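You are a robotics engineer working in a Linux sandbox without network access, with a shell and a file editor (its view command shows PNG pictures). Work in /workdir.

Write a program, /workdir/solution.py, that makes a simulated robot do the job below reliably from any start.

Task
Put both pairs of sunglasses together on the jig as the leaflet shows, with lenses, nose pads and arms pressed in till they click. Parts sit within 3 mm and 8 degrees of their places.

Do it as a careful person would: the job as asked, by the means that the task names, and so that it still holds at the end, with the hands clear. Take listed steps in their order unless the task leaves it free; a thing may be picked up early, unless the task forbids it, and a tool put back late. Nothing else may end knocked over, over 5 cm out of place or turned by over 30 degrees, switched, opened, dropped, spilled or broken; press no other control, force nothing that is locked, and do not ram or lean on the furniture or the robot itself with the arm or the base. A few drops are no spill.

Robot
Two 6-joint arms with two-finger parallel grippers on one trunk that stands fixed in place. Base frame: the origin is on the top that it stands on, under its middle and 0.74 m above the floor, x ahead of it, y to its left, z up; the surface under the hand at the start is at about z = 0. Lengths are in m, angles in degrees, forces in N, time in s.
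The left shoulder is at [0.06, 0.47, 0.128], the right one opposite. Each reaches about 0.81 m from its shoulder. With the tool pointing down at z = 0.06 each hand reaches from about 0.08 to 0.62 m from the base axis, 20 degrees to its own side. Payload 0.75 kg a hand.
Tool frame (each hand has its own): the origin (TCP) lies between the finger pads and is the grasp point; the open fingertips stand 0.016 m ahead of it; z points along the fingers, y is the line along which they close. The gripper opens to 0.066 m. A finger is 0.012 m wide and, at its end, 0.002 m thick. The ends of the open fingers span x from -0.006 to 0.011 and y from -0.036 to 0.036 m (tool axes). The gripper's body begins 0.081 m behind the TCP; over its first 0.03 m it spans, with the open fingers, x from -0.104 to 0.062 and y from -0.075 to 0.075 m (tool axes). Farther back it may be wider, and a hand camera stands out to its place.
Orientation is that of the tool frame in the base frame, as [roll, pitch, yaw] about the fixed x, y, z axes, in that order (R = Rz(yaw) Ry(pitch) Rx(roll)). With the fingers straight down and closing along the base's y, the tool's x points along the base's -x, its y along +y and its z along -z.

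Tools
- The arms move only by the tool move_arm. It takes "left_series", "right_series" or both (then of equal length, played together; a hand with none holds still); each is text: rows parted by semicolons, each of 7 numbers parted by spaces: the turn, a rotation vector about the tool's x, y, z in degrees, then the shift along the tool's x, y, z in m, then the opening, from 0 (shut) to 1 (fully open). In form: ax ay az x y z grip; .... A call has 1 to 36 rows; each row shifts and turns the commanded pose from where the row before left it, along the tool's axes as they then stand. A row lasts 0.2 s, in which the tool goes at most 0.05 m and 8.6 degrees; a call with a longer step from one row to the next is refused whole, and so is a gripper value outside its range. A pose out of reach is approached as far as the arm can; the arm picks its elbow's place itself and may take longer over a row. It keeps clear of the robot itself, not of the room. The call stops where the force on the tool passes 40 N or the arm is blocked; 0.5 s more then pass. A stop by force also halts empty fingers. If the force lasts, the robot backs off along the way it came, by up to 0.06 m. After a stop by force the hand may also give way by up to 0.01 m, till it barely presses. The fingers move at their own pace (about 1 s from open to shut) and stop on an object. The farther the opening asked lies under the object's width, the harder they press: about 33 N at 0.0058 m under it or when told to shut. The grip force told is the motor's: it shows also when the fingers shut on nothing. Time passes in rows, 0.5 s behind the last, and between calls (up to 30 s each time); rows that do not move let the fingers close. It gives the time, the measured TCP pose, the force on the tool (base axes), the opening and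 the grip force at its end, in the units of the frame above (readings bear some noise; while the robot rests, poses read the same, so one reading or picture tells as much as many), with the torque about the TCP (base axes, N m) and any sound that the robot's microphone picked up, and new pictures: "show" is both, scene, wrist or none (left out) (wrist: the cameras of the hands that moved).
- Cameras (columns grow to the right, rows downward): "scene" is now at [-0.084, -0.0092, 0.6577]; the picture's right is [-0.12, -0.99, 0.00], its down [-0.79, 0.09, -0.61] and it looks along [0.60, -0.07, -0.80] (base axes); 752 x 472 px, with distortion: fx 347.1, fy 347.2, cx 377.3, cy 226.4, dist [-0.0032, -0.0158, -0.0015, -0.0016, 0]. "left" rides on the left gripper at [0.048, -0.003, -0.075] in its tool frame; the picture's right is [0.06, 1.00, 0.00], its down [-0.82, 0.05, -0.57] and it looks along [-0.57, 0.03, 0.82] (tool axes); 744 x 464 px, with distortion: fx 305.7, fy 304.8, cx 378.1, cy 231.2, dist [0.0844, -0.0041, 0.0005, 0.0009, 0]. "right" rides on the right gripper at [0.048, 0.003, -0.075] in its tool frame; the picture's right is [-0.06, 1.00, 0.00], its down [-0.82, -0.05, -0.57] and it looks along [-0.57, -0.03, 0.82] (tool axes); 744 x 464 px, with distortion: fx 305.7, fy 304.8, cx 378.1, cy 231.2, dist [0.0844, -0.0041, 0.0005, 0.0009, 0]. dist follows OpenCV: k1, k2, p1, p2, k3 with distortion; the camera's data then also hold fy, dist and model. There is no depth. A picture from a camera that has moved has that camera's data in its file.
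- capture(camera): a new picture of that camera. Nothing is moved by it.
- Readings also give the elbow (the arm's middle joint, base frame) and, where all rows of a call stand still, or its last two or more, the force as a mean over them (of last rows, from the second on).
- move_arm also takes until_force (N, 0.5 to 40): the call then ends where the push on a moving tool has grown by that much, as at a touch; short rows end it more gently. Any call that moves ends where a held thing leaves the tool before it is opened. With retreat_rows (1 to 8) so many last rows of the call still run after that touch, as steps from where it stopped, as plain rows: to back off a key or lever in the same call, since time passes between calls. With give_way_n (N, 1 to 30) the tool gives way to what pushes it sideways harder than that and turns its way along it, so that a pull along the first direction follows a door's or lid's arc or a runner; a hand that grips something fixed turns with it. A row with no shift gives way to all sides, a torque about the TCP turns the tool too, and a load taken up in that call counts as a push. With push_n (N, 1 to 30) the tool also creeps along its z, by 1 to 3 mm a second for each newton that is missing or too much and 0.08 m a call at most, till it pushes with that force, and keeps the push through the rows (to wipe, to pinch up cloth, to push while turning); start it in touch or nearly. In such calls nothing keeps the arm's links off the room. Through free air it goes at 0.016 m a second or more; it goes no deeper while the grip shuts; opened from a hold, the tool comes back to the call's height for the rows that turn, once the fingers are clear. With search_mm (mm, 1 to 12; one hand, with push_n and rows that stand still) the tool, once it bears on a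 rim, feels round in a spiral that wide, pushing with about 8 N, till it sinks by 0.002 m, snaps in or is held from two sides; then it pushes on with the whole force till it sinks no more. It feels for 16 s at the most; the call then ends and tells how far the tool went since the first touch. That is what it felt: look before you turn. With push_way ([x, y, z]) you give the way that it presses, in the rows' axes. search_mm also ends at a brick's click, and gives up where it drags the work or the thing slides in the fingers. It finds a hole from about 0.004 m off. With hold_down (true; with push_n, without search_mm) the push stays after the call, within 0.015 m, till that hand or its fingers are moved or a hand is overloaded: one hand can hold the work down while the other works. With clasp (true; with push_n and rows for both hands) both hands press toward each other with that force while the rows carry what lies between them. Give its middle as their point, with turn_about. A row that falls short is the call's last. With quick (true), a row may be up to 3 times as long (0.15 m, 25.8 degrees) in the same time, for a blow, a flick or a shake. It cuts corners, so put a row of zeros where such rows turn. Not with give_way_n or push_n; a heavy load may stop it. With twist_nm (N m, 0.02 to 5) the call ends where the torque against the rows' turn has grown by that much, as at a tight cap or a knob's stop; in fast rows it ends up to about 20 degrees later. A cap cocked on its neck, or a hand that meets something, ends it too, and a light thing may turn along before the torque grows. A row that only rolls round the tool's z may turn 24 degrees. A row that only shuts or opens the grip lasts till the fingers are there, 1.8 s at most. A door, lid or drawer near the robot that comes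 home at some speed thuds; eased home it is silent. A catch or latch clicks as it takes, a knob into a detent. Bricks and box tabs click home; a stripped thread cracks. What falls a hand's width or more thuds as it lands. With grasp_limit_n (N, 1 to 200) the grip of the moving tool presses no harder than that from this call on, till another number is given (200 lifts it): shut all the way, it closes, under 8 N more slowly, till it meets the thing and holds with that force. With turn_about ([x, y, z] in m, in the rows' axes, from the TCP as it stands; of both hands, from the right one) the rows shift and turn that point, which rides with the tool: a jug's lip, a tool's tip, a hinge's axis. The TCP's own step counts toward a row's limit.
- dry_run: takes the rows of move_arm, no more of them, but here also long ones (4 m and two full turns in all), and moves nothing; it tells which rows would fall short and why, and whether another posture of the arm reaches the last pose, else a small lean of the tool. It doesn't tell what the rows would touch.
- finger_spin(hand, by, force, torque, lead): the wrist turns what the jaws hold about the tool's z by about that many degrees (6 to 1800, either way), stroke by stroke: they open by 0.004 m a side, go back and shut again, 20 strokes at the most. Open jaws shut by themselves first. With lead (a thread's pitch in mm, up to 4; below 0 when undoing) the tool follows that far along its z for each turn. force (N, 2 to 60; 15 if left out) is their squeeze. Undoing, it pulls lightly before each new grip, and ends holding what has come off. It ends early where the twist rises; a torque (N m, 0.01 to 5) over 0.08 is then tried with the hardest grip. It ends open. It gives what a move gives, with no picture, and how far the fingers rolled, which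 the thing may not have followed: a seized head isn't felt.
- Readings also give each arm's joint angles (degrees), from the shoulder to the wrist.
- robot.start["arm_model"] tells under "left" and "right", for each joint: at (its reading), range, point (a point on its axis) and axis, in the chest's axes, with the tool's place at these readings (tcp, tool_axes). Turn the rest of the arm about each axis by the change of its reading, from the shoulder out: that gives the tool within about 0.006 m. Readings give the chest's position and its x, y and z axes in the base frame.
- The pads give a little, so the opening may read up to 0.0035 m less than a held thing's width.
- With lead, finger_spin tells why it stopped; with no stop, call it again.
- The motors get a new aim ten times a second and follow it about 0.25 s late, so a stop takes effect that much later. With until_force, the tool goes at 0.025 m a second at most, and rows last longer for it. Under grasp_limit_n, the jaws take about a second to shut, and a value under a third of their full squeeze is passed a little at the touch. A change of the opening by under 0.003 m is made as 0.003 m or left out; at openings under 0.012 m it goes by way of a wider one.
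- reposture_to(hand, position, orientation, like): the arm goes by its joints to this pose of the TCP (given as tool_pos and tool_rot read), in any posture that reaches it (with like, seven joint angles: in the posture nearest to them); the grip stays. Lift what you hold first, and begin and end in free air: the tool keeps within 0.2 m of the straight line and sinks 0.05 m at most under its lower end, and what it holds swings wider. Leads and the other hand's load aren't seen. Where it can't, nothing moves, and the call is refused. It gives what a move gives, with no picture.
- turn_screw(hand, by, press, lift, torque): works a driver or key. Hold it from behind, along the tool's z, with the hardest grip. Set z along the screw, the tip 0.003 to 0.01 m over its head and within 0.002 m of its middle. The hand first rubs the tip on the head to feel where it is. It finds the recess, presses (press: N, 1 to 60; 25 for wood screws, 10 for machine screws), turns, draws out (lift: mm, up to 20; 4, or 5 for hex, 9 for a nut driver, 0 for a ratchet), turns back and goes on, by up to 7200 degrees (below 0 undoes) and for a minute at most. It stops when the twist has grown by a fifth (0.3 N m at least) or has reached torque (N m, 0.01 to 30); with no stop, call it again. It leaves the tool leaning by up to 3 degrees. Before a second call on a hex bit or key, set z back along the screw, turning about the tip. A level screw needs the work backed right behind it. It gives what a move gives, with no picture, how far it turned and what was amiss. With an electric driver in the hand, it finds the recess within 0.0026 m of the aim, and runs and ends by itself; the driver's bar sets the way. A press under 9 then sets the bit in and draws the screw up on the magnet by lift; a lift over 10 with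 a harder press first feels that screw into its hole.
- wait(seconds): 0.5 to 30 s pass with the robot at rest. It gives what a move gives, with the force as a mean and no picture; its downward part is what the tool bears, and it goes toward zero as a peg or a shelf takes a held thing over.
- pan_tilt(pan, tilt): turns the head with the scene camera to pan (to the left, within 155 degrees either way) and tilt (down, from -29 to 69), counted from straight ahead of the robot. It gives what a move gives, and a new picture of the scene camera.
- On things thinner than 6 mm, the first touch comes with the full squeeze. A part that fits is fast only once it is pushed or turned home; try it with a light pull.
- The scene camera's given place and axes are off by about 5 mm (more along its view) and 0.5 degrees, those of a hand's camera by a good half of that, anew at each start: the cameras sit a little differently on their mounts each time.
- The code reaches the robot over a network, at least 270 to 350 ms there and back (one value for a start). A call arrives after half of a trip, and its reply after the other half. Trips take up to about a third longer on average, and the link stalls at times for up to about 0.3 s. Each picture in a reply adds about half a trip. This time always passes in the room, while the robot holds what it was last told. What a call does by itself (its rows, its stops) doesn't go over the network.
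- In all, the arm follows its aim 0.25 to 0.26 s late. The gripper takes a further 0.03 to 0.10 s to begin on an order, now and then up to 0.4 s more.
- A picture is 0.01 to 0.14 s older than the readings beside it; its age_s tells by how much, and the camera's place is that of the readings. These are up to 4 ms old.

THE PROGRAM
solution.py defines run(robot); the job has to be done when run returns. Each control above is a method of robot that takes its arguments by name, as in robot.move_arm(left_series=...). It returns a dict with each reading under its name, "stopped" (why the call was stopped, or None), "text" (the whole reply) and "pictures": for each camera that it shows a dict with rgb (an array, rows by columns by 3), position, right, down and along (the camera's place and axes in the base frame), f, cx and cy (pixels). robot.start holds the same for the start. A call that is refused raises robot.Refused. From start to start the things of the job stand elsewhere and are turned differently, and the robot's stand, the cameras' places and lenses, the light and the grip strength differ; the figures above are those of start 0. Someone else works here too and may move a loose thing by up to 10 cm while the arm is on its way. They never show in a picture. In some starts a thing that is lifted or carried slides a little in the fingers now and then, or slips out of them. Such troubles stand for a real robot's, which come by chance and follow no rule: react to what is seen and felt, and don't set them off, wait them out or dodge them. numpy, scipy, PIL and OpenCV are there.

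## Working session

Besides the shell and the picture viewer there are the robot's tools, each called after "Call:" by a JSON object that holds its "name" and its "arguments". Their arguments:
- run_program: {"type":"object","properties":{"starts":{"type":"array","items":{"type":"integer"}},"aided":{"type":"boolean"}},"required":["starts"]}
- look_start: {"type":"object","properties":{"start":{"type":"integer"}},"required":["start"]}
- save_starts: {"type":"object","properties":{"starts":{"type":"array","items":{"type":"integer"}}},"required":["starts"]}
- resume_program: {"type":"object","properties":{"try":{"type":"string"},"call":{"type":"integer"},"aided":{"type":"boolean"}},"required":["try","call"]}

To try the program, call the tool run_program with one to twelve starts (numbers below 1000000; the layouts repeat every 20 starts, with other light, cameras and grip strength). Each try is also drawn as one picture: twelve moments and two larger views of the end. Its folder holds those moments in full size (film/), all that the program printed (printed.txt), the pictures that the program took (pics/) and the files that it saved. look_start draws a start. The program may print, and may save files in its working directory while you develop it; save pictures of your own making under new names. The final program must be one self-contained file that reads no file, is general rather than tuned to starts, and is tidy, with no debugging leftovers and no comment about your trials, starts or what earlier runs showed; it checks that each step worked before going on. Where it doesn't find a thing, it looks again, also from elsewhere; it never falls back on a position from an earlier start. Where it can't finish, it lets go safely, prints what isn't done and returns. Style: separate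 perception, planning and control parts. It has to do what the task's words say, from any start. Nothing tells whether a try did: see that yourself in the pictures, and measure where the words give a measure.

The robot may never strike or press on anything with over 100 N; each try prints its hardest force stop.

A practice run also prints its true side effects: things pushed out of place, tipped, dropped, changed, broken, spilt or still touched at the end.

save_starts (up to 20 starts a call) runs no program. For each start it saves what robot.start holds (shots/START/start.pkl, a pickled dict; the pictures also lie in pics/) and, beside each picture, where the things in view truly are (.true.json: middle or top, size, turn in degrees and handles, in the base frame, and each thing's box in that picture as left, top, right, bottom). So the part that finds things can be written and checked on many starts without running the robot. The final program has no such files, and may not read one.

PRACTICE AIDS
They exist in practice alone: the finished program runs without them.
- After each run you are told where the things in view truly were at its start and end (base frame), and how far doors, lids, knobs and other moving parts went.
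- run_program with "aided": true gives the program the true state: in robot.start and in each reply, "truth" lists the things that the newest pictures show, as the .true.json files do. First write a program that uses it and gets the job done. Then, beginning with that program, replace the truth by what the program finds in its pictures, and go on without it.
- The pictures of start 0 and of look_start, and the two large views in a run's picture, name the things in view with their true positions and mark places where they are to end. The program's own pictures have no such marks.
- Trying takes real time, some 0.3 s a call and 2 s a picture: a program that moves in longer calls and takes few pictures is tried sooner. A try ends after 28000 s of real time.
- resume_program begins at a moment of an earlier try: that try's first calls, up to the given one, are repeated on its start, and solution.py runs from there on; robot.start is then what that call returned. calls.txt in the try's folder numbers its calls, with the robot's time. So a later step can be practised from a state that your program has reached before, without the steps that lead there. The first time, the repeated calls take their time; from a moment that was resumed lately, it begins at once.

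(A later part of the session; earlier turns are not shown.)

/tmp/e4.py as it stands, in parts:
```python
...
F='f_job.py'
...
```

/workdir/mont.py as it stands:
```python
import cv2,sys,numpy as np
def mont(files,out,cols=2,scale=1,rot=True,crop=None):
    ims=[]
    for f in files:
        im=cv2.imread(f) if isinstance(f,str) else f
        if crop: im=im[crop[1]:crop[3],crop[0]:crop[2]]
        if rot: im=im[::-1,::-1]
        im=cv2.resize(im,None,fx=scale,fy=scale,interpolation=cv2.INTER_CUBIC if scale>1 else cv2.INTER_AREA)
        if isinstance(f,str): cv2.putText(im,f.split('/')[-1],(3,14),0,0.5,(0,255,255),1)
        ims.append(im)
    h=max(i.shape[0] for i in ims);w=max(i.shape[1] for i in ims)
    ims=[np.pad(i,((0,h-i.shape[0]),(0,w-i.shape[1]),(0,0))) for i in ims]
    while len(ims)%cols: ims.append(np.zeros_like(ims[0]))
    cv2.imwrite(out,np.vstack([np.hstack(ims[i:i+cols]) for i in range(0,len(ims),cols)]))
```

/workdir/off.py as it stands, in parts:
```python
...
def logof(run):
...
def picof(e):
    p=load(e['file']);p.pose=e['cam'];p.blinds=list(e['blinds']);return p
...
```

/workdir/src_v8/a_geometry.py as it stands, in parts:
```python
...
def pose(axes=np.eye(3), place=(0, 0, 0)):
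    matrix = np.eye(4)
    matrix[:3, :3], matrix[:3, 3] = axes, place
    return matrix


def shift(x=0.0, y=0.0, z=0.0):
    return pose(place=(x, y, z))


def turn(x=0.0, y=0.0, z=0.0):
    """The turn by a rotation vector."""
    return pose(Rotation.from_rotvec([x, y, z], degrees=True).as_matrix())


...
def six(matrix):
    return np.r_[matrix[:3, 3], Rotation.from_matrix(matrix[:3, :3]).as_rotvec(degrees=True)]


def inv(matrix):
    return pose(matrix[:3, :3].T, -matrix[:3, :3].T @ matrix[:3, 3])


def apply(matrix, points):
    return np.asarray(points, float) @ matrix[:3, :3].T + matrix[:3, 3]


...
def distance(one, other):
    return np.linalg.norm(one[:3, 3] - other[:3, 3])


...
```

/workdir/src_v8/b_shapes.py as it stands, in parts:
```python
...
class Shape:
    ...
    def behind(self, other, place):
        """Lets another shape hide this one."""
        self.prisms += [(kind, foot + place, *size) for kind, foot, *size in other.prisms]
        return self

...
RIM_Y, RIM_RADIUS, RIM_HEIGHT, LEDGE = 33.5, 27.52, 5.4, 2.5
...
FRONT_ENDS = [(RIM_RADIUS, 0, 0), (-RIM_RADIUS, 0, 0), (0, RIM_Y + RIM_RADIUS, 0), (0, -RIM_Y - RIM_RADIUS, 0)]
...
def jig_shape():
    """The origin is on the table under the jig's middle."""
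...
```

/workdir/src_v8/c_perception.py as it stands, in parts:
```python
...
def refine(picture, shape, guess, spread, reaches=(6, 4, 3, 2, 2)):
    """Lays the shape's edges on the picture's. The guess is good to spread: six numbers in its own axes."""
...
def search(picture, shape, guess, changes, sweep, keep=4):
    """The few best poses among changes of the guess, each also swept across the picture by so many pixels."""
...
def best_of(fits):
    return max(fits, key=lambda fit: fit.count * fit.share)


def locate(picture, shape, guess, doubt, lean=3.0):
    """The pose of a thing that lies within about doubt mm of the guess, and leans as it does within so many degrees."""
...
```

```bash
cd /workdir; sed -n 351,700p src/f_job.py; cat src/devrun.py src/exp.py src/dev.py; cat mk.sh
```

```text
        hand.set_grip(part.kind.release)
        hook = apply(self.place(), ARM.shape.points)
        while part.kind is ARM and room(backed(hand.pose, back), hand_boxes(0), hook) < 12:
            back += 10
        hand.slide(backed(hand.pose, back))

    def clicked(self):
        return self.hand.clicks > self.clicks

    def press(self, point, forces=PUSHES, give=7.0):
        """Pushes down harder and harder till it clicks, unless the hand goes farther than the part can give."""
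        start = apply(self.hand.pose, point)
        for force in forces:
            if not self.clicked():
                if np.linalg.norm(apply(self.hand.pose, point) - start) > give:
                    raise Trouble(f"the {self.part.kind.name} gives way")
                self.hand.bear(point, -force * UP)
                say('   push', force, apply(inv(self.place()) @ self.hand.pose, point), self.hand.force)  #dev

    def touch(self, spot):
        """Shuts the fingers and sets their lowest corner down on a spot. Gives that corner."""
        hand = self.hand
        hand.set_grip(0)
        drop = hand.pose[2, :3] @ (TIP_NEAR - TIP_FAR)
        corner = TIPS + (TIP_FAR - TIP_NEAR) * [1, 0, 1] * np.clip(drop / 2, -0.5, 0.5)
        goal = pose(hand.pose[:3, :3], spot + UP) @ shift(*-corner)
        hand.slide(shift(z=5) @ goal)
        hand.settle(goal, corner, 1.2, (0.3, 4), rounds=8)
        hand.sink(corner, spot[2] - 1.5)
        return corner

    def press_with_fingertips(self, spot):
        self.press(self.touch(spot))
        if self.clicked():
            self.part.state = "mounted"
        self.hand.relax()
        self.hand.slide(backed(self.hand.pose, 30))

    def drag(self, spot, way):
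        """Slides a flat part along this way, with the fingertips resting on it."""
        hand = self.hand
        corner = self.touch(spot)
        goal = apply(hand.pose, corner) + way
        for _ in range(6):
            miss = (goal - apply(hand.pose, corner)) * [1, 1, 0]
            if np.linalg.norm(miss) < 0.5:
                break
            need = np.linalg.solve(hand.jacobian(corner)[:3, :3], miss)
            hand.lead(need + 1.4 * hand.friction(np.sign(need) * [1, 0, 1]) + hand.leaning())
        hand.relax()
        hand.slide(backed(hand.pose, 30))

    # -- the steps -------------------------------------------------------------------------------------

    def hunt(self):
        """Looks for a lost part: from the hand round where it was last known, and then from the head."""
        part, last = self.part, self.part.lies[:2, 3]
        self.hand.grip = FULL_OPENING
        for x, y in last + [(0, 0), (0, 130), (0, -130), (-120, 0), (120, 0)]:
            with contextlib.suppress(OutOfReach):
                if self.spot(self.view(shift(x, y, self.board[2, 3]), 190), x, y, 150):
                    break
        else:
            self.travel(self.hand.parking)
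            if not any(self.spot(picture, *last, 350) for picture in scene_pictures(self.hand.robot, *last)):
                raise Hopeless(f"the {part.kind.name} is nowhere to be seen")
        self.stand_off(shift(*part.lies[:3, 3]) @ tips_at(-15, 0, 0), VIEW + 20)
        self.see_source(20)
        for other in self.pair.parts:       # the lenses are alike: one that has fallen on a free rim belongs there
            if other.kind is part.kind is LENS and other.state != "mounted":
                if slidable(inv(self.jig @ self.front @ shift(*other.on_front)) @ part.lies):
                    part.state, part.on_front, other.on_front = "laid", other.on_front, part.on_front
                    break

    def choose_grasp(self, where):
        """The best plan for the part that the robot can reach, with a margin to its own body if there is one."""
        hand, part = self.hand, self.part
        round_source = round_target = self.obstacles(part)
        if part.state == "loose":
            things = np.vstack([apply(self.board, self.pair.board().surface()), apply(self.jig, loaded_jig(self.pairs).surface())])
            near = things[np.linalg.norm(things - where[:3, 3], axis=1) < 110]
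            round_source = np.vstack([round_target, near[apply(inv(where), near)[:, 2] > 2]])
        plans = [(worth, plan) for worth, plan in plan_grasps(part, where, self.place(), hand.linkage, round_source, round_target)
                 if not any(np.allclose(plan, barred) for barred in self.barred)]
        for (grasp, taken, laid), margin in by_merit(plans):
            if hand.reaches(where @ taken @ grasp, VIEW, margin) and hand.reaches(self.place() @ laid @ grasp, VIEW, margin):
                say('   margin', margin, six(taken @ grasp))  #dev
                return grasp, taken, laid
        raise Hopeless(f"the {part.kind.name} cannot be reached")

    def choose_turn(self, target):
        """Plans how to lay the part down at a target, as it now lies in the fingers, and tells whether that can be done."""
        hand, grasp, self.planned = self.hand, inv(self.held), self.held
        for self.laid, margin in by_merit(plan_turns(self.part, grasp, target, hand.linkage, self.obstacles())):
            if hand.reaches(target @ self.laid @ grasp, VIEW, margin):
                say('   turn', margin, heading(self.laid))  #dev
                return True
        return False

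    def swung(self):
        """Whether the part has turned in the fingers so far that the plan for laying it no longer holds."""
        return tilt(inv(self.planned) @ self.held) > 9

    def take(self):
        """Shuts the fingers on the part where it is."""
        hand, part, kind = self.hand, self.part, self.part.kind
        where = self.whereabouts(part)
        plan = self.choose_grasp(where)
        grasp, self.laid = plan[1] @ plan[0], plan[2]
        hand.grip = kind.opening
        try:
            goal = self.approach(where @ grasp, lambda doubt: self.see_source(doubt) @ grasp, (VIEW, 26))
            hand.nudge(backed(goal, 18), TIPS)
            if hand.settle(backed(goal, 18), TIPS, 1.5, (-3, 4), rounds=6) > 3:
                raise Trouble(f"the hand does not come to rest over the {kind.name}")
            hand.nudge(backed(goal, 1.5), TIPS, pace=5)
            hand.settle(goal, TIPS, 1.2, (-0.3, 1.8), rounds=4)
            where = self.see_source(3)
            if hand.settle(where @ grasp, TIPS, 0.6, (-0.5, 0.7)) > 2:
                raise Trouble(f"the hand does not come to rest at the {kind.name}")
        except OutOfReach:
            self.barred.append(plan)
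            raise
        hand.relax(hold=3)
        self.gripped = self.held = self.planned = pinched(inv(hand.pose) @ where @ plan[1], kind)
        self.felt = None
        p0 = hand.pose  #dev
        hand.set_grip(0)
        say('   grip', hand.opening, six(inv(where @ grasp) @ p0), six(inv(p0) @ hand.pose))  #dev
        if not self.holds():
            raise Trouble(f"the fingers missed the {kind.name}")
        part.state, part.lies = "held", hand.pose @ self.held

    def pick(self):
        hand, racked = self.hand, self.part.kind is ARM and self.part.state == "on board"
        self.take()
        if racked:
            return self.draw_out()
        hand.slide(shift(z=14) @ hand.pose, pace=5)
        self.picture()
        self.gripped = self.held
        hand.slide(backed(hand.pose, 45), pace=15)

    def draw_out(self):
        """Draws the held arm out of its rack. Leaning to the board's middle, it is least apt to jam and lift the board."""
        hand, start, slot = self.hand, self.hand.pose, self.hand.pose @ self.held @ shift(z=17)
        for lean in (1.5, 4, 6, 0):
            leant = slot @ turn(0.7 * lean * np.sign(self.part.on_board[1]), -lean) @ inv(slot) @ start
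            hand.slide(leant, pace=3)
            hand.slide(shift(*RACK_LIFT * (leant @ self.held)[:3, 2]) @ leant, pace=3)
            picture = self.picture()
            rack = locate(picture, board_shape(), shift(z=-10) @ hand.pose @ inv(start) @ self.board, 14)
            note('rack', picture, board_shape(), rack, self.board, hand)  #dev
            if rack.share < GOOD + 0.15 or rack.count < 60 or (inv(rack.pose) @ hand.pose @ self.held)[2, 3] > RACK_TOP:
                self.gripped = self.held
                return
            say('JAM')  #dev
            hand.slide(shift(z=3) @ start, pace=3)
        self.part.state = "on board"
        raise Trouble("the arm is stuck in its rack")

    def lay(self):
        """Takes the held part to its place, presses it in if it can be pressed so, and lets go."""
        hand, kind = self.hand, self.part.kind
        self.drags = 0
        if self.swung() and not self.choose_turn(self.place()):
            self.put_back()
        elif kind is FRONT:
            self.bring(2.5)
            self.hover(2.5, 0.4)
            hand.sink(self.held[:3, 3], self.place()[2, 3])
            self.let_go(40)
        elif kind is LENS:
            tips = [tip + [0, side * LENS_RADIUS, 0] for tip in (TIP_FAR, TIP_NEAR) for side in (-1, 1)]
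            clear = RIM_HEIGHT - LEDGE + 0.5 - np.clip(apply(inv(self.held), tips)[:, 2].min(), -4, 0)
            self.bring(clear)
            self.hover(clear, 0.45)
            self.let_go(25)
        elif kind is PAD:
            self.bring(6)
            self.lower(4.8, 2.8, 0.4)
            self.press(self.held[:3, 3], PUSHES[:6])
            self.let_go(25)
        else:
            self.bring(TENON + 1.2)
            self.lower(TENON, 4, 0.35)
            self.press_arm()

    def press_arm(self):
        """Presses the held arm into its socket, leaning it this way and that till it clicks."""
        hand = self.hand
        self.press(self.held[:3, 3])
        for lean in (0, 3, -3):
            if not self.clicked():
                hand.relax()
                self.see_target(3)
                hand.slide(self.place() @ shift(*self.held_off()) @ turn(y=lean) @ inv(self.held), pace=2)
                self.press(self.held[:3, 3])
        self.let_go(50)

    def finish(self):
        """Checks the part that was laid, and presses it home."""
        part, off = self.part, self.see_laid()
        aside, height = np.linalg.norm(off[:2, 3]), off[2, 3]
        if part.kind is FRONT and aside < 1.6 and apply(off, FRONT_ENDS)[:, 2].max() < 1.4:
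            self.front, part.state = shift(*self.pair.nest) @ shift(*off[:2, 3]) @ turn(z=heading(off)), "mounted"
        elif part.kind is LENS and aside < 1.9 and tilt(off) < 3:
            self.press_with_fingertips(apply(self.place(), (LENS_HEIGHT + 1.5) * UP))
        elif part.kind is LENS and slidable(off) and self.drags < 5:
            self.drags += 1
            self.drag(apply(self.place() @ off, LENS_HEIGHT * UP), -self.place()[:3, :2] @ off[:2, 3])
        elif part.kind is PAD and aside < 1.5 and height < 4 and tilt(off) < 8:
            self.press_with_fingertips(apply(self.place(), (PAD_HEIGHT + height) * UP))
        else:
            part.state, part.lies = "loose", self.place() @ off
            if part.kind is ARM and aside < 2.5 and height < 4:
                self.take()
                self.press_arm()

    def recover(self):
        """Gets the hand into free air after a mishap, with the part if it still has it."""
        hand, part = self.hand, self.part
        with contextlib.suppress(Trouble):
            hand.relax()
        if part.state == "held" and not self.holds():
            part.state, part.lies = "lost", hand.pose @ self.held
        ways = [shift(z=40) @ hand.pose, tips_at(*apply(hand.pose, TIPS) + 40 * UP, facing(hand.pose))]
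        if part.state != "held":
            hand.set_grip(min(max(hand.opening + 7, part.kind.release), FULL_OPENING))
            ways.insert(0, backed(hand.pose, 50))
        with contextlib.suppress(Trouble):
            hand.slide(next((way for way in ways if not hand.falls_short([way])), ways[0]), pace=10)
        hand.renew_aim()

    def put_back(self):
        """Sets the held part down at its place on the board."""
        hand, part = self.hand, self.part
        clear = RACK_TOP - part.on_board[2] + 3 if part.kind is ARM else 4

        def above():
            return self.board @ shift(*part.on_board + clear * UP)

        def look(doubt):
            self.see_board(self.picture(), doubt)
            return above() @ self.laid @ inv(self.held)

        if not self.choose_turn(above()):
            raise Hopeless(f"the {part.kind.name} cannot be laid down")
        goal = self.approach(above() @ self.laid @ inv(self.held), look, (VIEW, 20))
        hand.slide(backed(goal, 5))
        hand.settle(goal, self.held[:3, 3], 0.6, (-1, 2))
        hand.sink(self.held[:3, 3], above()[2, 3] - clear)
        part.state = "on board"
        hand.relax()
        hand.set_grip(part.kind.release)
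        hand.slide(backed(hand.pose, 50))

    def fit(self, part):
        """Takes a part, step by step, from wherever it is to its place."""
        self.part, self.barred, self.misled, self.clicks = part, [], [], self.hand.clicks
        say('==', self.pair.name, part.kind.name, part.on_front, self.hand.reply['time_s'])  #dev
        steps = {"on board": self.pick, "loose": self.pick, "lost": self.hunt, "held": self.lay, "laid": self.finish}
        trouble = None
        troubles = 0  #dev
        for _ in range(STEPS):
            if troubles > 4: break  #dev
            try:
                if trouble:
                    self.recover()
                if isinstance(trouble, Moved):
                    self.look_round()
                trouble = None
                if part.state == "mounted":
                    return
                if not self.bearings:
                    self.get_bearings()
                steps[part.state]()
                say('   ->', part.state, self.hand.reply['time_s'])  #dev
            except Trouble as mishap:
                say(f"{self.pair.name} {part.kind.name}: {mishap}")  #dev
                troubles += 1  #dev
                trouble = mishap
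        raise Hopeless(f"the {part.kind.name} could not be fitted")

    def give_up(self):
        """Frees the hand of a part that it cannot fit."""
        for _ in range(3):
            with contextlib.suppress(Trouble, Hopeless):
                self.recover()
                if self.part.state == "held":
                    self.put_back()
                return

    def park(self):
        for _ in range(3):
            with contextlib.suppress(Trouble):
                return self.travel(self.hand.parking)
            with contextlib.suppress(Trouble):
                self.recover()

    def build(self):
        """Fits the parts in their order. One that cannot be fitted is left out, but without the front there is no pair."""
        for part in self.pair.parts:
            try:
                self.fit(part)
            except Hopeless as reason:
                print(f"The {self.pair.name} pair: {reason}.")
                self.give_up()
                if part.kind is FRONT or part.state == "held":
                    break
        self.park()


def inspect(robot, pairs, jig):
    """A last look from the head. Gives the pairs that do not sit on their nests."""
    jig, picture = find_on_table(robot, loaded_jig(pairs), *jig[:2, 3], 60, "jig")
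    astray = []
    for pair in pairs:
        if pair.those("mounted"):
            nest = jig @ shift(*pair.nest)
            fit = best_of([refine(picture, pair.glasses(), start, [8, 8, 0.1, 0.1, 0.1, 4], (4, 3, 2, 2))
                           for start in scan(picture, pair.glasses(), nest[:3, 3], (40, 40), heading(nest) + np.arange(-12, 13, 4))])
            say('inspect', pair.name, '%.2f' % fit.share, fit.count, six(inv(nest) @ fit.pose))  #dev
            if fit.share < GOOD - 0.1 or distance(fit.pose, nest) > 3:
                astray.append(pair)
    return astray


def run(robot):
    pairs = [Pair("tortoiseshell", "green", "orange", 1), Pair("coral", "blue", "white", -1)]
    hands, faults = [Hand(robot, "left"), Hand(robot, "right")], []
    try:
        for hand in hands:
            get_ready(hand)
        jig, _ = find_on_table(robot, jig_shape(), 300, 0, 240, "jig")
        boards = [find_on_table(robot, pairs[0].board(), 300, y, 270, "board") for y in (330, -330)]
        sides = max(((0, 1), (1, 0)), key=lambda sides: sum(likeness(pair, *boards[side]) for pair, side in zip(pairs, sides)))
        say('  likeness', [[likeness(pair, *board) for board in boards] for pair in pairs])  #dev
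        for pair, side in zip(pairs, sides):
            Fitter(hands[side], pair, pairs, boards[side][0], jig).build()
        faults += [f"the {pair.name} pair does not sit on its nest" for pair in inspect(robot, pairs, jig)]
    except (Trouble, Hopeless) as reason:
        faults.append(str(reason))
    faults += [f"a {pair.name} {part.kind.name} is not fitted" for pair in pairs for part in pair.parts if part.state != "mounted"]
    print("Not done: " + "; ".join(faults) + "." if faults else "Both pairs are put together.")


import pickle
np.set_printoptions(precision=2,suppress=True,linewidth=170)
def say(*a):
    with open('dev.txt','a') as f: print(*a,file=f)
def extra(h):
    keys=('stops so far','stopped in','time_s','left_','right_','chest','head','left j','right j')
    return [l for l in h.reply['text'].split('\n') if not l.startswith(keys)]
LOG=[]
def note(name,pic,shape,fit,guess,hand):
    n=getattr(pic,'n',None)
    if n is None: n=pic.n=note.n=getattr(note,'n',0)+1
    say('  %3d %-6s %.2f %3d'%(n,name,fit.share,fit.count),six(inv(guess)@fit.pose))
    LOG.append(dict(n=n,name=name,shape=dict(shape.__dict__),pose=fit.pose,guess=guess,cam=pic.pose,blinds=list(pic.blinds),side=hand.side,tool=hand.pose,opening=hand.opening,time=hand.reply['time_s'],key=int(pic.rgb[::7,::7].astype(int).sum()),truth=hand.reply.get('truth')))
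    with open('log.pkl','ab') as f: pickle.dump(LOG[-1],f)
def trace(h):
    if hasattr(h,'aim'):
        with open('trace.pkl','ab') as f: pickle.dump(dict(t=h.reply['time_s'],side=h.side,aim=h.aim,pose=h.pose,joints=h.joints,force=h.force,moment=h.reply[h.side+'_moment'],rest=h.rest.copy(),lead=h.lead_now(),strain=h.strain(),opening=h.opening),f)
def truth(r,name):
    return [(t.get('name'),np.round(1000*np.array(t.get('middle',t.get('centre',t.get('top',[0,0,0])))),1)) for t in r.get('truth',[]) if name in t.get('name','')]
def restore(robot,run,n,index,held=False,rest=None):
    import glob
    L=[]
    with open(glob.glob(f'/workdir/runs/{run}*')[0]+'/log.pkl','rb') as f:
        while 1:
            try: L.append(pickle.load(f))
            except EOFError: break
    L=[e for e in L if e['n']<=n];side=L[-1]['side']
    last=lambda name:[e for e in L if e['name']==name and e['side']==side][-1]
    h=Hand(robot,side);h.mount=inv(L[-1]['tool'])@L[-1]['cam']
    pairs=[Pair("tortoiseshell","green","orange",1),Pair("coral","blue","white",-1)];parts=pairs[0].parts+pairs[1].parts
    for p in parts[:index]: p.state='mounted'
    F=Fitter(h,pairs[index//6],pairs,last('board')['pose'],last('jig')['pose']);F.part=parts[index]
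    if index%6: F.front=inv(F.jig)@last('front')['pose']
    if held: e=last('held');F.held=F.gripped=inv(e['tool'])@e['pose'];F.part.state='held';h.grip=0
    if rest is not None: h.rest[1:3]=rest
    F.bearings=True;h.renew_aim()
    return F
VERBOSE=0

def run(robot):
    pairs = [Pair("tortoiseshell", "green", "orange", 1), Pair("coral", "blue", "white", -1)]
    hands = [Hand(robot, "left"), Hand(robot, "right")]
    for hand in hands: get_ready(hand)
    jig, _ = find_on_table(robot, jig_shape(), 300, 0, 240, "jig")
    board = find_on_table(robot, pairs[0].board(), 300, -330, 270, "board")[0]
    for p in pairs[0].parts: p.state='mounted'
    F=Fitter(hands[1],pairs[1],pairs,board,jig);F.part=part=pairs[1].parts[0];h=F.hand
    src=F.whereabouts(part);tg=F.place();ob=F.obstacles(part)
    for rim in (1,-1):
      for yaw in (-125,-110,-90,-70,-55,55,70,90,110,125):
        out=[]
        for pitch in (-25,-15,-5,5,15,25,35):
            g=tips_at(0,rim*RIM_Y,-5,yaw,pitch)
            m=[next((m for m in (20,10,0) if h.reaches(w@g,VIEW,m)),-1) for w in (src,)]
            out.append('%2d %3.0f %3.0f'%(*m,merit(src@g,65,h.linkage,ob),merit(tg@g,62,h.linkage,ob)))
        print(rim,'%4d'%yaw,' | '.join(out))
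    for yaw,pitch in ((-90,-5),(-60,-5),(90,-5)):
        g=src@tips_at(0,RIM_Y,-5,yaw,pitch);print(robot.dry_run(**h.series([h.parking,shift(z=40)@backed(g,70),backed(g,70),g])[0])['text'][:500])
import json,pickle
np.set_printoptions(precision=2,suppress=True,linewidth=170)
def load(f):
    d=json.load(open(f[:-4]+'.json'));d['rgb']=cv2.imread(f)[...,::-1].copy();return Picture(d)
def draw(pic,items,k=2,crop=None,gamma=1):
    im=cv2.resize((255*(pic.rgb[...,::-1]/255.)**gamma).astype(np.uint8),None,fx=k,fy=k,interpolation=cv2.INTER_CUBIC)
    for j,(shape,where) in enumerate(items):
        c=inv(pic.pose)@where;P,T=visible(pic,shape,c)
        for u in pic.pixels(apply(c,P)): cv2.circle(im,tuple(int(v) for v in np.round(((u+.5)*k-.5)*16)),12,[(0,255,0),(255,255,0),(0,255,255),(255,0,255)][j%4],-1,cv2.LINE_AA,4)
    im=im[::-1,::-1]
    if crop: im=im[crop[1]*k:crop[3]*k,crop[0]*k:crop[2]*k]
    return np.ascontiguousarray(im)
cd /workdir/src && cat a_geometry.py b_shapes.py c_perception.py d_control.py e_planning.py f_job.py devrun.py ${1:-/dev/null} > ../solution.py
```

```bash
cd /workdir; cat off.py; cat ed.py; cat rep.py; cat sec.sh; ls runs | tail -20; df -h . | tail -1; cat mock.py
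```

```text
for _f in ['a_geometry','b_shapes','c_perception','dev']: exec(open(f'/workdir/src/{_f}.py').read())
import time,glob,sys,os
from mont import mont
def pk(f):
    d,w=pickle.load(open(f,'rb'));p=Picture.__new__(Picture);p.__dict__.update(d)
    p.smooth=cv2.GaussianBlur(p.rgb.astype(np.float32),(0,0),0.7);p.size=np.array(p.rgb.shape[1::-1]);p.directions=edge_directions(p.smooth)
    return p,w
def logof(run):
    d=glob.glob(f'/workdir/runs/{run}*')[0];L=[]
    with open(d+'/log.pkl','rb') as f:
        while 1:
            try: L.append(pickle.load(f))
            except EOFError: break
    kf=d+'/keys.pkl'
    if not os.path.exists(kf): pickle.dump({int(cv2.imread(f)[::7,::7].astype(int).sum()):f for f in glob.glob(d+'/pics/*.png')},open(kf,'wb'))
    K=pickle.load(open(kf,'rb'))
    for e in L: e['file']=K.get(e['key']);s=Shape();s.__dict__.update(e['shape']);e['shape']=s
    return L
def picof(e):
    p=load(e['file']);p.pose=e['cam'];p.blinds=list(e['blinds']);return p
def show(run,ns,out='pics/a.png',cols=3,k=1,crop=None,gamma=.8,dots=True):
    L=logof(run);ims=[]
    for n in ns:
        es=[e for e in L if e['n']==n];p=picof(es[0]);im=cv2.resize((255*(p.rgb[...,::-1]/255.)**gamma).astype(np.uint8),None,fx=k,fy=k,interpolation=cv2.INTER_CUBIC)
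        for e in es*dots:
            p.blinds=e['blinds'];c=inv(p.pose)@e['pose'];P,T=visible(p,e['shape'],c)
            col={'board':(0,255,0),'jig':(0,255,0),'held':(0,255,255),'placed':(255,0,255)}.get(e['name'],(255,255,0))
            for u in p.pixels(apply(c,P)): cv2.circle(im,tuple(int(v) for v in np.round(((u+.5)*k-.5)*16)),10,col,-1,cv2.LINE_AA,4)
        im=im[::-1,::-1]
        if crop: im=im[int(crop[1]*k):int(crop[3]*k),int(crop[0]*k):int(crop[2]*k)]
        im=np.ascontiguousarray(im);cv2.putText(im,str(n),(3,16),0,.6,(0,255,255),2);ims.append(im)
    mont(ims,out,cols,1,False)

def traceof(run):
    d=glob.glob(f'/workdir/runs/{run}*')[0];L=[]
    with open(d+'/trace.pkl','rb') as f:
        while 1:
            try: L.append(pickle.load(f))
            except EOFError: break
    return L

def hitmap(run,n,name='jig',idx=0,k=1,gamma=.6):
    L=logof(run);e=[e for e in L if e['n']==n and e['name']==name][idx];p=picof(e);c=inv(p.pose)@e['pose']
    P,T=visible(p,e['shape'],c);px,nr=edge_pixels(p,P,T,c);o,w=nearest_edges(p,px,nr,2)
    im=cv2.resize((255*(p.rgb[...,::-1]/255.)**gamma).astype(np.uint8),None,fx=k,fy=k,interpolation=cv2.INTER_CUBIC)
    for u,oo,ww in zip(px,o,w):
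        col=(255,128,0) if ww==0 else (0,255,0) if abs(oo)<.9 else (0,0,255)
        cv2.circle(im,tuple(int(v) for v in np.round(((u+.5)*k-.5)*16)),14,col,-1,cv2.LINE_AA,4)
    im=np.ascontiguousarray(im[::-1,::-1]);cv2.putText(im,'%s %d'%(run,n),(3,16),0,.6,(0,255,255),2);return im
def sub(f,a,b):
    f='/workdir/src/'+f if '/' not in f else f
    s=open(f).read();assert s.count(a)==1,(f,a,s.count(a));open(f,'w').write(s.replace(a,b))
def between(f,a,b,new):
    f='/workdir/src/'+f
    s=open(f).read();i=s.index(a);j=s.index(b,i+1) if b else len(s);open(f,'w').write(s[:i]+new+s[j:])
import sys,glob,re
# brief report of runs
W=int(sys.argv[2]) if len(sys.argv)>2 else 260
for d in sorted(glob.glob(f'runs/{sys.argv[1]}*')):
    T=open(d+'/dev.txt').read().split('\n');out=[];cur=None
    for l in T:
        if l.startswith('=='): w=l.split();cur=[w[1][0]+'-'+w[2]+'@'+w[-1].split('.')[0]];out.append(cur)
        elif cur is None: continue
        elif l.startswith('   off ') and 'seen' not in l: cur.append('o('+','.join('%.1f'%float(x) for x in re.findall(r'-?[\d.]+',l[7:]))+')')
        elif l.startswith('   push'): last=l.split()[1]
        elif l.startswith('!!'): cur.append('snap' if l.endswith("None ['heard: snap']") else '!'+l[3:90])
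        elif l.startswith('   ->') and 'held' not in l: cur.append(l.split()[1])
        elif 'SLID' in l: 
            v=[float(x) for x in re.findall(r'-?[\d.]+(?:e-?\d+)?',l[l.index('['):])];cur.append('S(%.1f,%.0f)'%(sum(x*x for x in v[:3])**.5,sum(x*x for x in v[3:])**.5))
        elif l[:1].isalpha(): cur.append("<"+l.split(': ')[-1][:40]+">")
        elif 'round' in l: cur.append('R')
    print(d)
    for c in out:
        t=" ".join(c)
        if not re.fullmatch(r'\S+ (S\S+ )*(o\S+ )?(laid )?(snap )?mounted',t): print("  ",t[:W])
awk -v t="$3" '/^==/{p=($NF+0>=t && $NF+0<t+1)} p' runs/$1_start$2/dev.txt
047_start113
047_start114
047_start118
047_start119
048_start100
048_start101
048_start116
048_start123
048_start128
048_start129
048_start134
048_start139
049_start105
049_start110
049_start124
049_start126
049_start128
049_start131
049_start132
049_start139
/dev/vda        252G  8.7G   73G  11% /
"""Smoke test: a perfect arm, perception that returns its guess, and random faults (argument 2)."""
import sys,os,pickle,random,numpy as np
k=int(sys.argv[1]);FAULT=float(sys.argv[2]) if len(sys.argv)>2 else 0;random.seed(int(sys.argv[3]) if len(sys.argv)>3 else 0)
os.makedirs('/tmp/mock',exist_ok=True);os.chdir('/tmp/mock');os.system('rm -f *')
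G={};exec(open('/workdir/solution.py').read(),G);globals().update({n:G[n] for n in 'pose step six inv gap moved Linkage JOINTS SAG Rotation Fit'.split()})
st=pickle.load(open(f'/workdir/shots/{k}/start.pkl','rb'))
class R:
    class Refused(Exception): pass
    start=st
    def __init__(s):
        s.L={d:Linkage(st,d) for d in('left','right')};s.j={d:s.L[d].at.copy() for d in s.L};s.aim={d:s.L[d].tool for d in s.L};s.w={d:66. for d in s.L};s.e={d:np.zeros(6) for d in s.L};s.t=0;s.n=0;s.heard=''
    def go(s,d):
        j=s.j[d]+SAG
        for _ in range(20):
            T,J=s.L[d].follow(j);c=np.linalg.solve(J,gap(T,s.aim[d]));j=j+c/max(abs(c).max()/10,1)
            if abs(c).max()<.01:break
        e=j-SAG-s.j[d];Fr=G['FRICTION'].copy();Fr[1]+=np.linalg.norm((s.L[d].follow(s.j[d])[0]@[0,0,-200,1])[:2]-s.L[d].points[0,:2])/1000*(1 if e[1]>0 else 2.25);c=np.clip(e,-Fr,Fr);s.j[d]=s.j[d]+e-c+c*np.array([0,.025,.08,0,0,0])*.3;s.e[d]=c
    def reply(s,stopped=None):
        r=dict(st,stopped=stopped,text=s.heard or 'time_s',time_s=round(s.t,1));s.n+=1;s.heard=''
        for d in s.L:
            T=s.L[d].follow(s.j[d])[0];r[d+'_tool_pos']=T[:3,3]/1000;r[d+'_tool_rot']=Rotation.from_matrix(T[:3,:3]).as_euler('xyz',degrees=True);r[d+'_width']=s.w[d]/1000;r[d+'_joint angles']=np.insert(s.j[d],2,0);r[d+'_contact_force']=np.linalg.solve(np.degrees(s.L[d].follow(s.j[d],G['WRIST'])[1][:3,:3].T),-1000*G['SHOWN']*s.e[d][:3])
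        return r
    def move_arm(s,show=None,**kw):
        for d in s.L:
            if d+'_series' in kw:
                rows=[list(map(float,x.split())) for x in kw[d+'_series'].split(';')];assert len(rows)<=36
                for x in rows:
                    assert np.linalg.norm(x[:3])<8.6 and np.linalg.norm(x[3:6])<.05 and 0<=x[6]<=1,x
                    s.aim[d]=s.aim[d]@step(np.r_[1000*np.array(x[3:6]),x[:3]]);s.w[d]=66*x[6];s.t+=.2;s.go(d)
        s.t+=.9
        return s.reply('mock stop' if random.random()<FAULT/10 else None)
    def dry_run(s,**kw): return dict(text='every row is in reach')
    def capture(s,camera): return s.reply()
    def pan_tilt(s,**kw): return s.reply()
    def wait(s,seconds): return s.reply()
    def reposture_to(s,hand,position,orientation,like):
        s.aim[hand]=pose(Rotation.from_euler('xyz',orientation,degrees=True).as_matrix(),1000*np.array(position));s.go(hand);return s.reply()
r=R();real={n:G[n] for n in('refine','locate')}
fit=lambda g:Fit(g,.2,20) if random.random()<FAULT else Fit(g,.95,200)
G['refine']=lambda p,sh,g,*a,**k:real['refine'](p,sh,g,*a,**k) if p.size[0]==752 else fit(g)
G['locate']=lambda p,sh,g,*a,**k:Fit(g,.2,20) if a==(14,) and random.random()>FAULT else fit(g@G['shift'](*(np.random.randn(2)*3*(random.random()<3*FAULT)))) if len(sh.points)<170 else fit(g)
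G['in_fingers']=lambda p,sh,tool,held,sp:[fit(tool@held)]*2
G['camera_mount']=lambda p,t,o:(step([48,0,-75,-26.5,-28.7,90.5]),1.)
G['note']=lambda *a:None;G['trace']=lambda *a:None
P0=G['Picture'];cache={}
def Pic(d):
    import copy
    if id(d) not in cache: cache[id(d)]=P0(d)
    p=copy.copy(cache[id(d)]);p.blinds=[];return p
G['Picture']=Pic
sh0=P0.shows;P0.shows=lambda s,c,p:sh0(s,c,p) if s.size[0]==752 else random.random()>FAULT
sc0=G['scan'];G['scan']=lambda p,sh,m,*a,**k:sc0(p,sh,m,*a,**k) if p.size[0]==752 else [G['shift'](*m)]
G['Fitter'].holds=lambda s:random.random()>FAULT/3
b0=G['Hand'].bear
def bear(s,point,force,hold=3):
    if np.linalg.norm(force)>10 and random.random()>5*FAULT: r.heard='heard: snap'
    return b0(s,point,force*(random.random()<FAULT/3),hold)
G['Hand'].bear=bear
G['run'](r);print('calls',r.n,'time',round(r.t))
```

```bash
cd /workdir; cp -r src src_v9; cat > t9.py <<'E'
from off import *
def seat(p,jigpose,glasses,nest,other):
    bare=jig_shape().behind(glasses,nest)
    if other is not None: bare.behind(other,-nest*[1,1,-1])
    j=refine(p,bare,jigpose,[3,3,3,1,1,1])
    f=locate(p,glasses,j.pose@shift(*nest),4)
    off=inv(j.pose@shift(*nest))@f.pose
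    rims=apply(off,[(0,RIM_Y,0),(0,-RIM_Y,0)])-[(0,RIM_Y,0),(0,-RIM_Y,0)]
    return j,f,np.linalg.norm(rims[:,:2],axis=1).max(),apply(off,FRONT_ENDS)[:,2].max(),six(off)
for run in sys.argv[1:]:
    L=logof(run);print(run)
    for i,e in enumerate(L):
        if e['name']!='front' or e['file'] is None: continue
        j=[x for x in L[:i] if x['name']=='jig' and x['n']==e['n']][-1]
        nest=(inv(j['pose'])@e['guess'])[:3,3].round(1)
        p=picof(e);J,F,a,h,s=seat(p,j['pose'],e['shape'],nest,None)
        held=any(x['name']=='held' and x['n']==e['n'] for x in L)
        print('%3d %s d%3.0f jig %.2f %3d  front %.2f %3d  aside %.1f high %.1f'%(e['n'],'H' if held else ' ',distance(p.pose,F.pose),J.share,J.count,F.share,F.count,a,h),s)
E
time python t9.py 049_start124 | cut -c1-130
```

```text
049_start124
 25 H d161 jig 0.73  92  front 0.82 173  aside 0.5 high 0.2 [-0.13  0.28 -1.04  1.17 -0.17 -0.46]
 26 H d128 jig 0.88 112  front 0.83 238  aside 0.4 high 0.2 [-0.17  0.18 -0.62  0.8  -0.42 -0.22]
 27   d118 jig 0.80 100  front 0.79 241  aside 0.6 high 0.2 [ 0.15  0.53 -0.05  0.27 -0.07 -0.04]
 28   d117 jig 0.85 100  front 0.82 254  aside 0.8 high 1.2 [ 0.11 -0.74  0.42  0.74 -0.35 -0.24]
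 29   d136 jig 0.83 112  front 0.81 266  aside 0.3 high 0.6 [-0.14 -0.04 -0.32  0.9  -0.83 -0.21]
 34 H d160 jig 0.77 253  front 0.90 210  aside 1.3 high -2.3 [-0.49 -1.13 -2.66 -0.37 -0.13  0.24]
 36 H d168 jig 0.96  79  front 0.75 123  aside 0.3 high -0.6 [-0.2  -0.16 -0.92  0.1  -0.64  0.07]
 37 H d131 jig 0.90  64  front 0.78 141  aside 0.8 high 1.7 [ 0.69  0.1   1.25 -0.43  0.42  0.12]
 38   d117 jig 0.88  58  front 0.74 153  aside 1.0 high -1.1 [-0.73 -0.62 -1.48 -0.3  -0.8  -0.03]
 39   d117 jig 0.87  57  front 0.71 142  aside 0.9 high -1.1 [-0.59 -0.7  -1.55 -0.01 -0.91 -0.08]
 40   d142 jig 0.84  65  front 0.74 196  aside 1.2 high 1.6 [ 0.56 -1.09  1.03 -0.58 -0.31 -0.06]
 45 H d149 jig 0.85 196  front 0.79 373  aside 1.1 high 0.6 [ 0.22 -1.09  0.4   0.14 -0.45 -0.04]
 46 H d118 jig 0.88 141  front 0.81 457  aside 1.1 high 0.5 [ 0.27 -1.04  0.29  0.01 -0.54 -0.13]
 47 H d108 jig 0.82 105  front 0.78 427  aside 1.2 high 0.5 [ 0.36 -1.11  0.29  0.04 -0.42 -0.09]
 48 H d107 jig 0.88 107  front 0.79 438  aside 1.1 high 0.5 [ 0.29 -1.07  0.3  -0.01 -0.44 -0.11]
 49 H d103 jig 0.85  96  front 0.76 402  aside 0.5 high 0.5 [-0.12 -0.5   0.29 -0.03 -0.44 -0.07]
 54 H d186 jig 0.77 318  front 0.78 458  aside 0.5 high 0.5 [-0.47 -0.16  0.41 -0.1   0.02 -0.06]
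 55 H d164 jig 0.75 152  front 0.78 344  aside 0.8 high 1.2 [-0.54 -0.57  0.74 -0.07  1.04  0.13]
 56 H d147 jig 1.00  77  front 0.88 202  aside 0.8 high 1.1 [-0.5  -0.64  0.53  0.    1.18  0.05]
 57 H d139 jig 0.81 106  front 0.82 261  aside 0.8 high 1.1 [-0.44 -0.58  0.61 -0.11  1.03 -0.15]
 58 H d138 jig 0.78 109  front 0.80 252  aside 0.9 high 1.5 [-0.69 -0.39  0.94 -0.21  1.21 -0.21]
 59 H d137 jig 0.81 110  front 0.83 260  aside 1.0 high 1.6 [-0.75 -0.4   1.   -0.24  1.17 -0.29]
 60 H d138 jig 0.81 119  front 0.80 263  aside 1.0 high 1.5 [-0.68 -0.36  0.97 -0.34  1.1  -0.41]
 65 H d192 jig 0.94 101  front 0.76 547  aside 1.0 high 0.6 [-0.64 -0.49  0.52  0.12  0.04 -0.38]
 66 H d160 jig 0.85  64  front 0.73 335  aside 1.0 high -0.5 [ 0.43 -0.02 -0.63 -0.11 -0.13 -1.  ]
 67 H d144 jig 1.00  47  front 0.88 169  aside 0.4 high 0.9 [-0.19  0.17  0.23  0.67  0.97  0.29]
 68 H d141 jig 0.97  55  front 0.84 221  aside 2.0 high 3.3 [-1.72 -0.78  2.33  0.33  1.98 -0.21]
 69 H d139 jig 0.91  52  front 0.84 211  aside 0.5 high 0.9 [-0.1   0.15  0.22 -0.05  1.38 -0.59]
 93 H d163 jig 0.96 108  front 0.95 229  aside 0.1 high 1.0 [-0.03  0.07  0.69  0.28  0.37 -0.02]
 94 H d133 jig 0.91 105  front 0.90 279  aside 1.6 high 1.3 [-0.41  1.46  0.48 -0.75 -0.22  0.43]
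 95   d122 jig 0.87 103  front 0.90 312  aside 1.9 high 1.4 [-0.39  1.77  0.57 -0.76 -0.2   0.43]
 96   d123 jig 0.89 103  front 0.90 310  aside 1.9 high 1.4 [-0.42  1.74  0.52 -0.78 -0.27  0.45]
 97   d122 jig 0.87 103  front 0.90 312  aside 2.0 high 1.4 [-0.38  1.87  0.57 -0.82 -0.18  0.46]
 98   d143 jig 0.83 111  front 0.86 305  aside 0.9 high 0.1 [-0.62 -0.32 -0.18 -0.29  0.15  0.4 ]
103 H d183 jig 0.78 147  front 0.90 105  aside 0.8 high -2.9 [-0.14 -0.47 -3.31  0.36 -0.45  0.89]
104 H d137 jig 0.78 111  front 0.85 174  aside 0.7 high 0.4 [-0.38  0.26  0.3  -0.07  0.11  0.37]
105   d123 jig 0.89  97  front 0.82 177  aside 0.8 high 0.6 [-0.51  0.26  0.36 -0.13 -0.53  0.42]
106   d121 jig 0.88  95  front 0.75 165  aside 0.9 high 0.7 [-0.59  0.3   0.33 -0.08 -0.76  0.44]
107   d141 jig 0.76 132  front 0.84 236  aside 0.8 high 0.2 [-0.53  0.36  0.09  0.15  0.03  0.35]
112 H d158 jig 0.70 171  front 0.79 474  aside 0.9 high 0.5 [-0.6  -0.36  0.27  0.01 -0.49  0.33]
113 H d123 jig 0.72 130  front 0.81 472  aside 0.9 high 0.5 [-0.63 -0.39  0.27  0.08 -0.4   0.37]
114 H d106 jig 0.78  98  front 0.80 421  aside 0.8 high 0.5 [-0.53 -0.41  0.14  0.01 -0.72  0.33]
115 H d107 jig 0.81 106  front 0.82 436  aside 0.8 high 0.5 [-0.54 -0.39  0.16  0.02 -0.67  0.31]
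121 H d209 jig 0.57 258  front 0.80 472  aside 0.4 high 0.9 [ 0.22 -0.05  0.56  0.29 -0.18  0.32]
122 H d187 jig 0.51 138  front 0.84 396  aside 0.4 high 0.2 [ 0.17  0.29  0.14 -0.1   0.15 -0.09]
123 H d170 jig 0.68 114  front 0.86 332  aside 0.9 high -1.4 [ 0.49  0.63 -2.13 -0.61 -1.42 -0.34]
124 H d165 jig 0.68 127  front 0.87 345  aside 1.1 high -1.4 [ 0.51  0.72 -2.04 -0.63 -1.16 -0.44]
125 H d164 jig 0.67 124  front 0.87 352  aside 1.2 high -1.5 [ 0.45  0.84 -2.24 -0.68 -1.5  -0.58]
131 H d212 jig 0.78 159  front 0.77 520  aside 0.8 high 1.1 [ 0.27 -0.18  0.74 -0.35  0.13 -0.91]
132 H d182 jig 0.90  71  front 0.80 390  aside 1.0 high 0.9 [ 0.42 -0.41  0.29 -0.59 -0.14 -0.83]
133 H d167 jig 0.98  49  front 0.87 200  aside 0.9 high 0.5 [ 0.25 -0.65  0.28  0.09 -0.44 -0.58]
134 H d159 jig 0.95  55  front 0.82 225  aside 1.6 high 1.0 [ 1.12 -0.29  0.33 -0.27  1.38 -0.79]
real	0m15.785s
user	0m17.658s
sys	0m0.275s
```

```bash
cd /workdir; cat > t9.py <<'E'
from off import *
def lying(picture, shape, guess):
    changes = [shift(x, y) @ turn(z=yaw) for x, y, yaw in itertools.product(range(-12, 13, 3), repeat=3)]
    return best_of([refine(picture, shape, start, [4, 4, 0.15, 0.15, 0.15, 4]) for start in [guess]+search(picture, shape, guess, changes, 2)])
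def seat(p,jigpose,glasses,nest,other):
    bare=jig_shape().behind(glasses,nest)
    if other is not None: bare.behind(other,nest*[1,-1,1])
    j=locate(p,bare,jigpose,4,1)
    f=lying(p,glasses,j.pose@shift(*nest))
    off=inv(j.pose@shift(*nest))@f.pose
    rims=apply(off,[(0,RIM_Y,0),(0,-RIM_Y,0)])-[(0,RIM_Y,0),(0,-RIM_Y,0)]
    return j,f,np.linalg.norm(rims[:,:2],axis=1).max(),apply(off,FRONT_ENDS)[:,2].max(),six(off)
for run in sys.argv[1:]:
    L=logof(run);print(run);other=None;out=[]
    F=[(i,e) for i,e in enumerate(L) if e['name']=='front' and e['file']]
    for k,(i,e) in enumerate(F):
        if k and F[k-1][1]['side']!=e['side']: other=F[k-1][1]['shape']
        j=[x for x in L[:i] if x['name']=='jig' and x['n']==e['n']][-1]
        first=k==0 or F[k-1][1]['n']<e['n']-1
        held=any(x['name']=='held' and x['n']==e['n'] for x in L)
        if not(first or distance(e['cam'],e['pose'])>135 and not held): continue
        nest=(inv(j['pose'])@e['guess'])[:3,3].round(1)
        p=picof(e);J,Fr,a,h,s=seat(p,j['pose'],e['shape'],nest,other)
        out.append('%d%s:%.1f(%.2f,%.2f)'%(e['n'],'H' if held else '',a,J.share,Fr.share))
    print(' '.join(out))
E
time python t9.py 049_start124 049_start105 049_start110 049_start126 049_start128 048_start128
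```

```text
049_start124
25H:0.7(0.73,0.81) 29:0.4(0.84,0.78) 34H:1.4(0.77,0.80) 36H:0.2(0.95,0.74) 40:2.3(0.89,0.53) 45H:1.2(0.85,0.80) 54H:1.1(0.78,0.77) 65H:1.0(0.93,0.78) 93H:0.1(0.96,0.95) 98:0.9(0.83,0.86) 103H:0.6(0.90,0.72) 107:0.9(0.98,0.84) 112H:0.9(0.93,0.80) 121H:0.5(0.96,0.79) 131H:0.8(0.92,0.76)
049_start105
16H:0.4(0.91,0.93) 20:1.2(0.77,0.80) 25H:0.4(0.83,0.91) 29:0.3(0.93,0.84) 34H:0.6(0.82,0.78) 42H:1.2(0.80,0.76) 51H:1.0(0.90,0.76) 80H:0.4(0.88,0.97) 84:1.5(0.78,0.92) 89H:0.6(0.90,0.92) 93:0.6(0.95,0.86) 98H:0.5(0.89,0.78) 105H:1.2(0.90,0.69) 114H:0.5(0.84,0.76)
049_start110
16H:0.4(0.89,0.93) 25H:1.0(0.87,0.88) 34H:1.1(0.86,0.84) 42H:1.0(0.84,0.80) 53H:0.8(0.92,0.79) 73H:1.3(0.89,0.82) 77:1.4(0.85,0.89) 82H:1.1(0.91,0.77) 86:1.2(0.96,0.80) 91H:1.0(0.93,0.77) 100H:0.6(0.94,0.73) 110H:0.8(0.91,0.78)
049_start126
16H:0.5(0.99,0.89) 21:1.3(0.74,0.72) 26H:0.6(0.94,0.51) 30:0.4(0.97,0.80) 35H:0.3(0.82,0.82) 44H:1.2(0.74,0.80) 62H:1.0(0.91,0.78) 83H:1.1(0.98,0.90) 86:2.3(0.84,0.84) 91H:1.1(0.94,0.86) 95:1.1(0.86,0.70) 100H:0.8(0.88,0.77) 109H:1.1(0.93,0.78) 121H:0.9(0.83,0.67)
049_start128
16H:1.9(0.94,0.82) 20:1.6(0.72,0.78) 26H:1.5(0.93,0.48) 30:1.1(0.99,0.84) 35H:1.1(0.80,0.76) 44H:1.1(0.68,0.71) 56H:0.7(0.86,0.72) 81H:1.1(0.90,0.93) 86:0.8(0.77,0.79) 91H:1.2(0.98,0.84) 95:1.2(0.96,0.84) 100H:0.9(0.94,0.79) 108H:0.8(0.92,0.78) 118H:0.7(0.92,0.72)
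048_start128
16H:1.4(0.94,0.81) 21:1.4(0.74,0.82) 27H:1.4(0.88,0.50) 39H:0.5(0.82,0.80) 49H:1.0(0.67,0.69) 91H:16.6(0.56,0.42) 116H:0.9(0.90,0.93) 125H:0.9(0.95,0.87) 134H:0.9(0.83,0.78) 142H:1.6(0.86,0.75) 152H:1.2(0.86,0.74)
real	0m51.598s
user	0m51.280s
sys	0m0.513s
```

```bash
cd /workdir; python rep.py 049_start139; grep -n "loose\|spot" runs/049_start139/dev.txt | head -20; cat runs/049_start139/printed.txt | tail -5
```

```text
runs/049_start139
   t-front@4 laid loose laid mounted
   t-arm@538 o(0.3,-1.1,8.5) o(-0.1,1.9,2.2) snap mounted
   c-lens@930 !974.2 stopped in row 32 (right hand): the held thing left the tool; the commanded pose  <the held thing left the tool; the comman> loose laid snap mounted
   c-lens@1090 !1133.3 stopped in row 26 (right hand): the held thing left the tool; the commanded pose <the held thing left the tool; the comman> loose
   c-arm@1339 S(3.1,3) o(-1.7,0.1,6.5) o(-1.2,-1.3,2.6) snap mounted <inspect tortoiseshell 0.83 605 [ 0.31  0> <inspect coral 0.76 537 [ 0.2  -0.48 -0.0>
45:   -> loose 112.3
48:   12 loose  0.79 308 [ 1.1   0.31 -0.44  0.17 -0.16  0.41]
50:   13 loose  0.77 312 [-1.89 -0.17 -0.14  0.11 -0.09 -0.27]
55:   14 loose  0.74 317 [-0.93 -0.08  0.27 -0.02  0.59 -0.09]
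454:   89 spot   1.00  80 [  8.02  -2.7  -48.84   1.77  -5.7   74.76]
456:   90 loose  1.00  80 [-0.72 -0.4  -0.4   0.06 -1.99 -2.22]
457:   -> loose 990.5
460:   91 loose  1.00  80 [-0.52 -0.13 -0.23  0.4  -0.2  -2.34]
462:   92 loose  0.99  79 [-1.07 -0.27  0.43 -1.19  0.47  1.75]
467:   93 loose  0.99  79 [-0.62 -0.31  0.28  0.93 -1.42  0.01]
533:  105 spot   0.81  86 [  26.02   10.81 -201.86    3.38   19.19  -44.59]
535:  106 loose  0.78  80 [-1.24  0.43  1.23 -0.6   1.79  2.98]
536:   -> loose 1148.7
545:  108 loose  1.00  87 [ 0.69 -0.27 -0.62 -0.52 -0.06  9.25]
550:  109 loose  1.00  92 [-0.2   0.62 -0.31  0.42 -0.06  0.18]
The coral pair: the lens cannot be reached.
Not done: a coral lens is not fitted.
```

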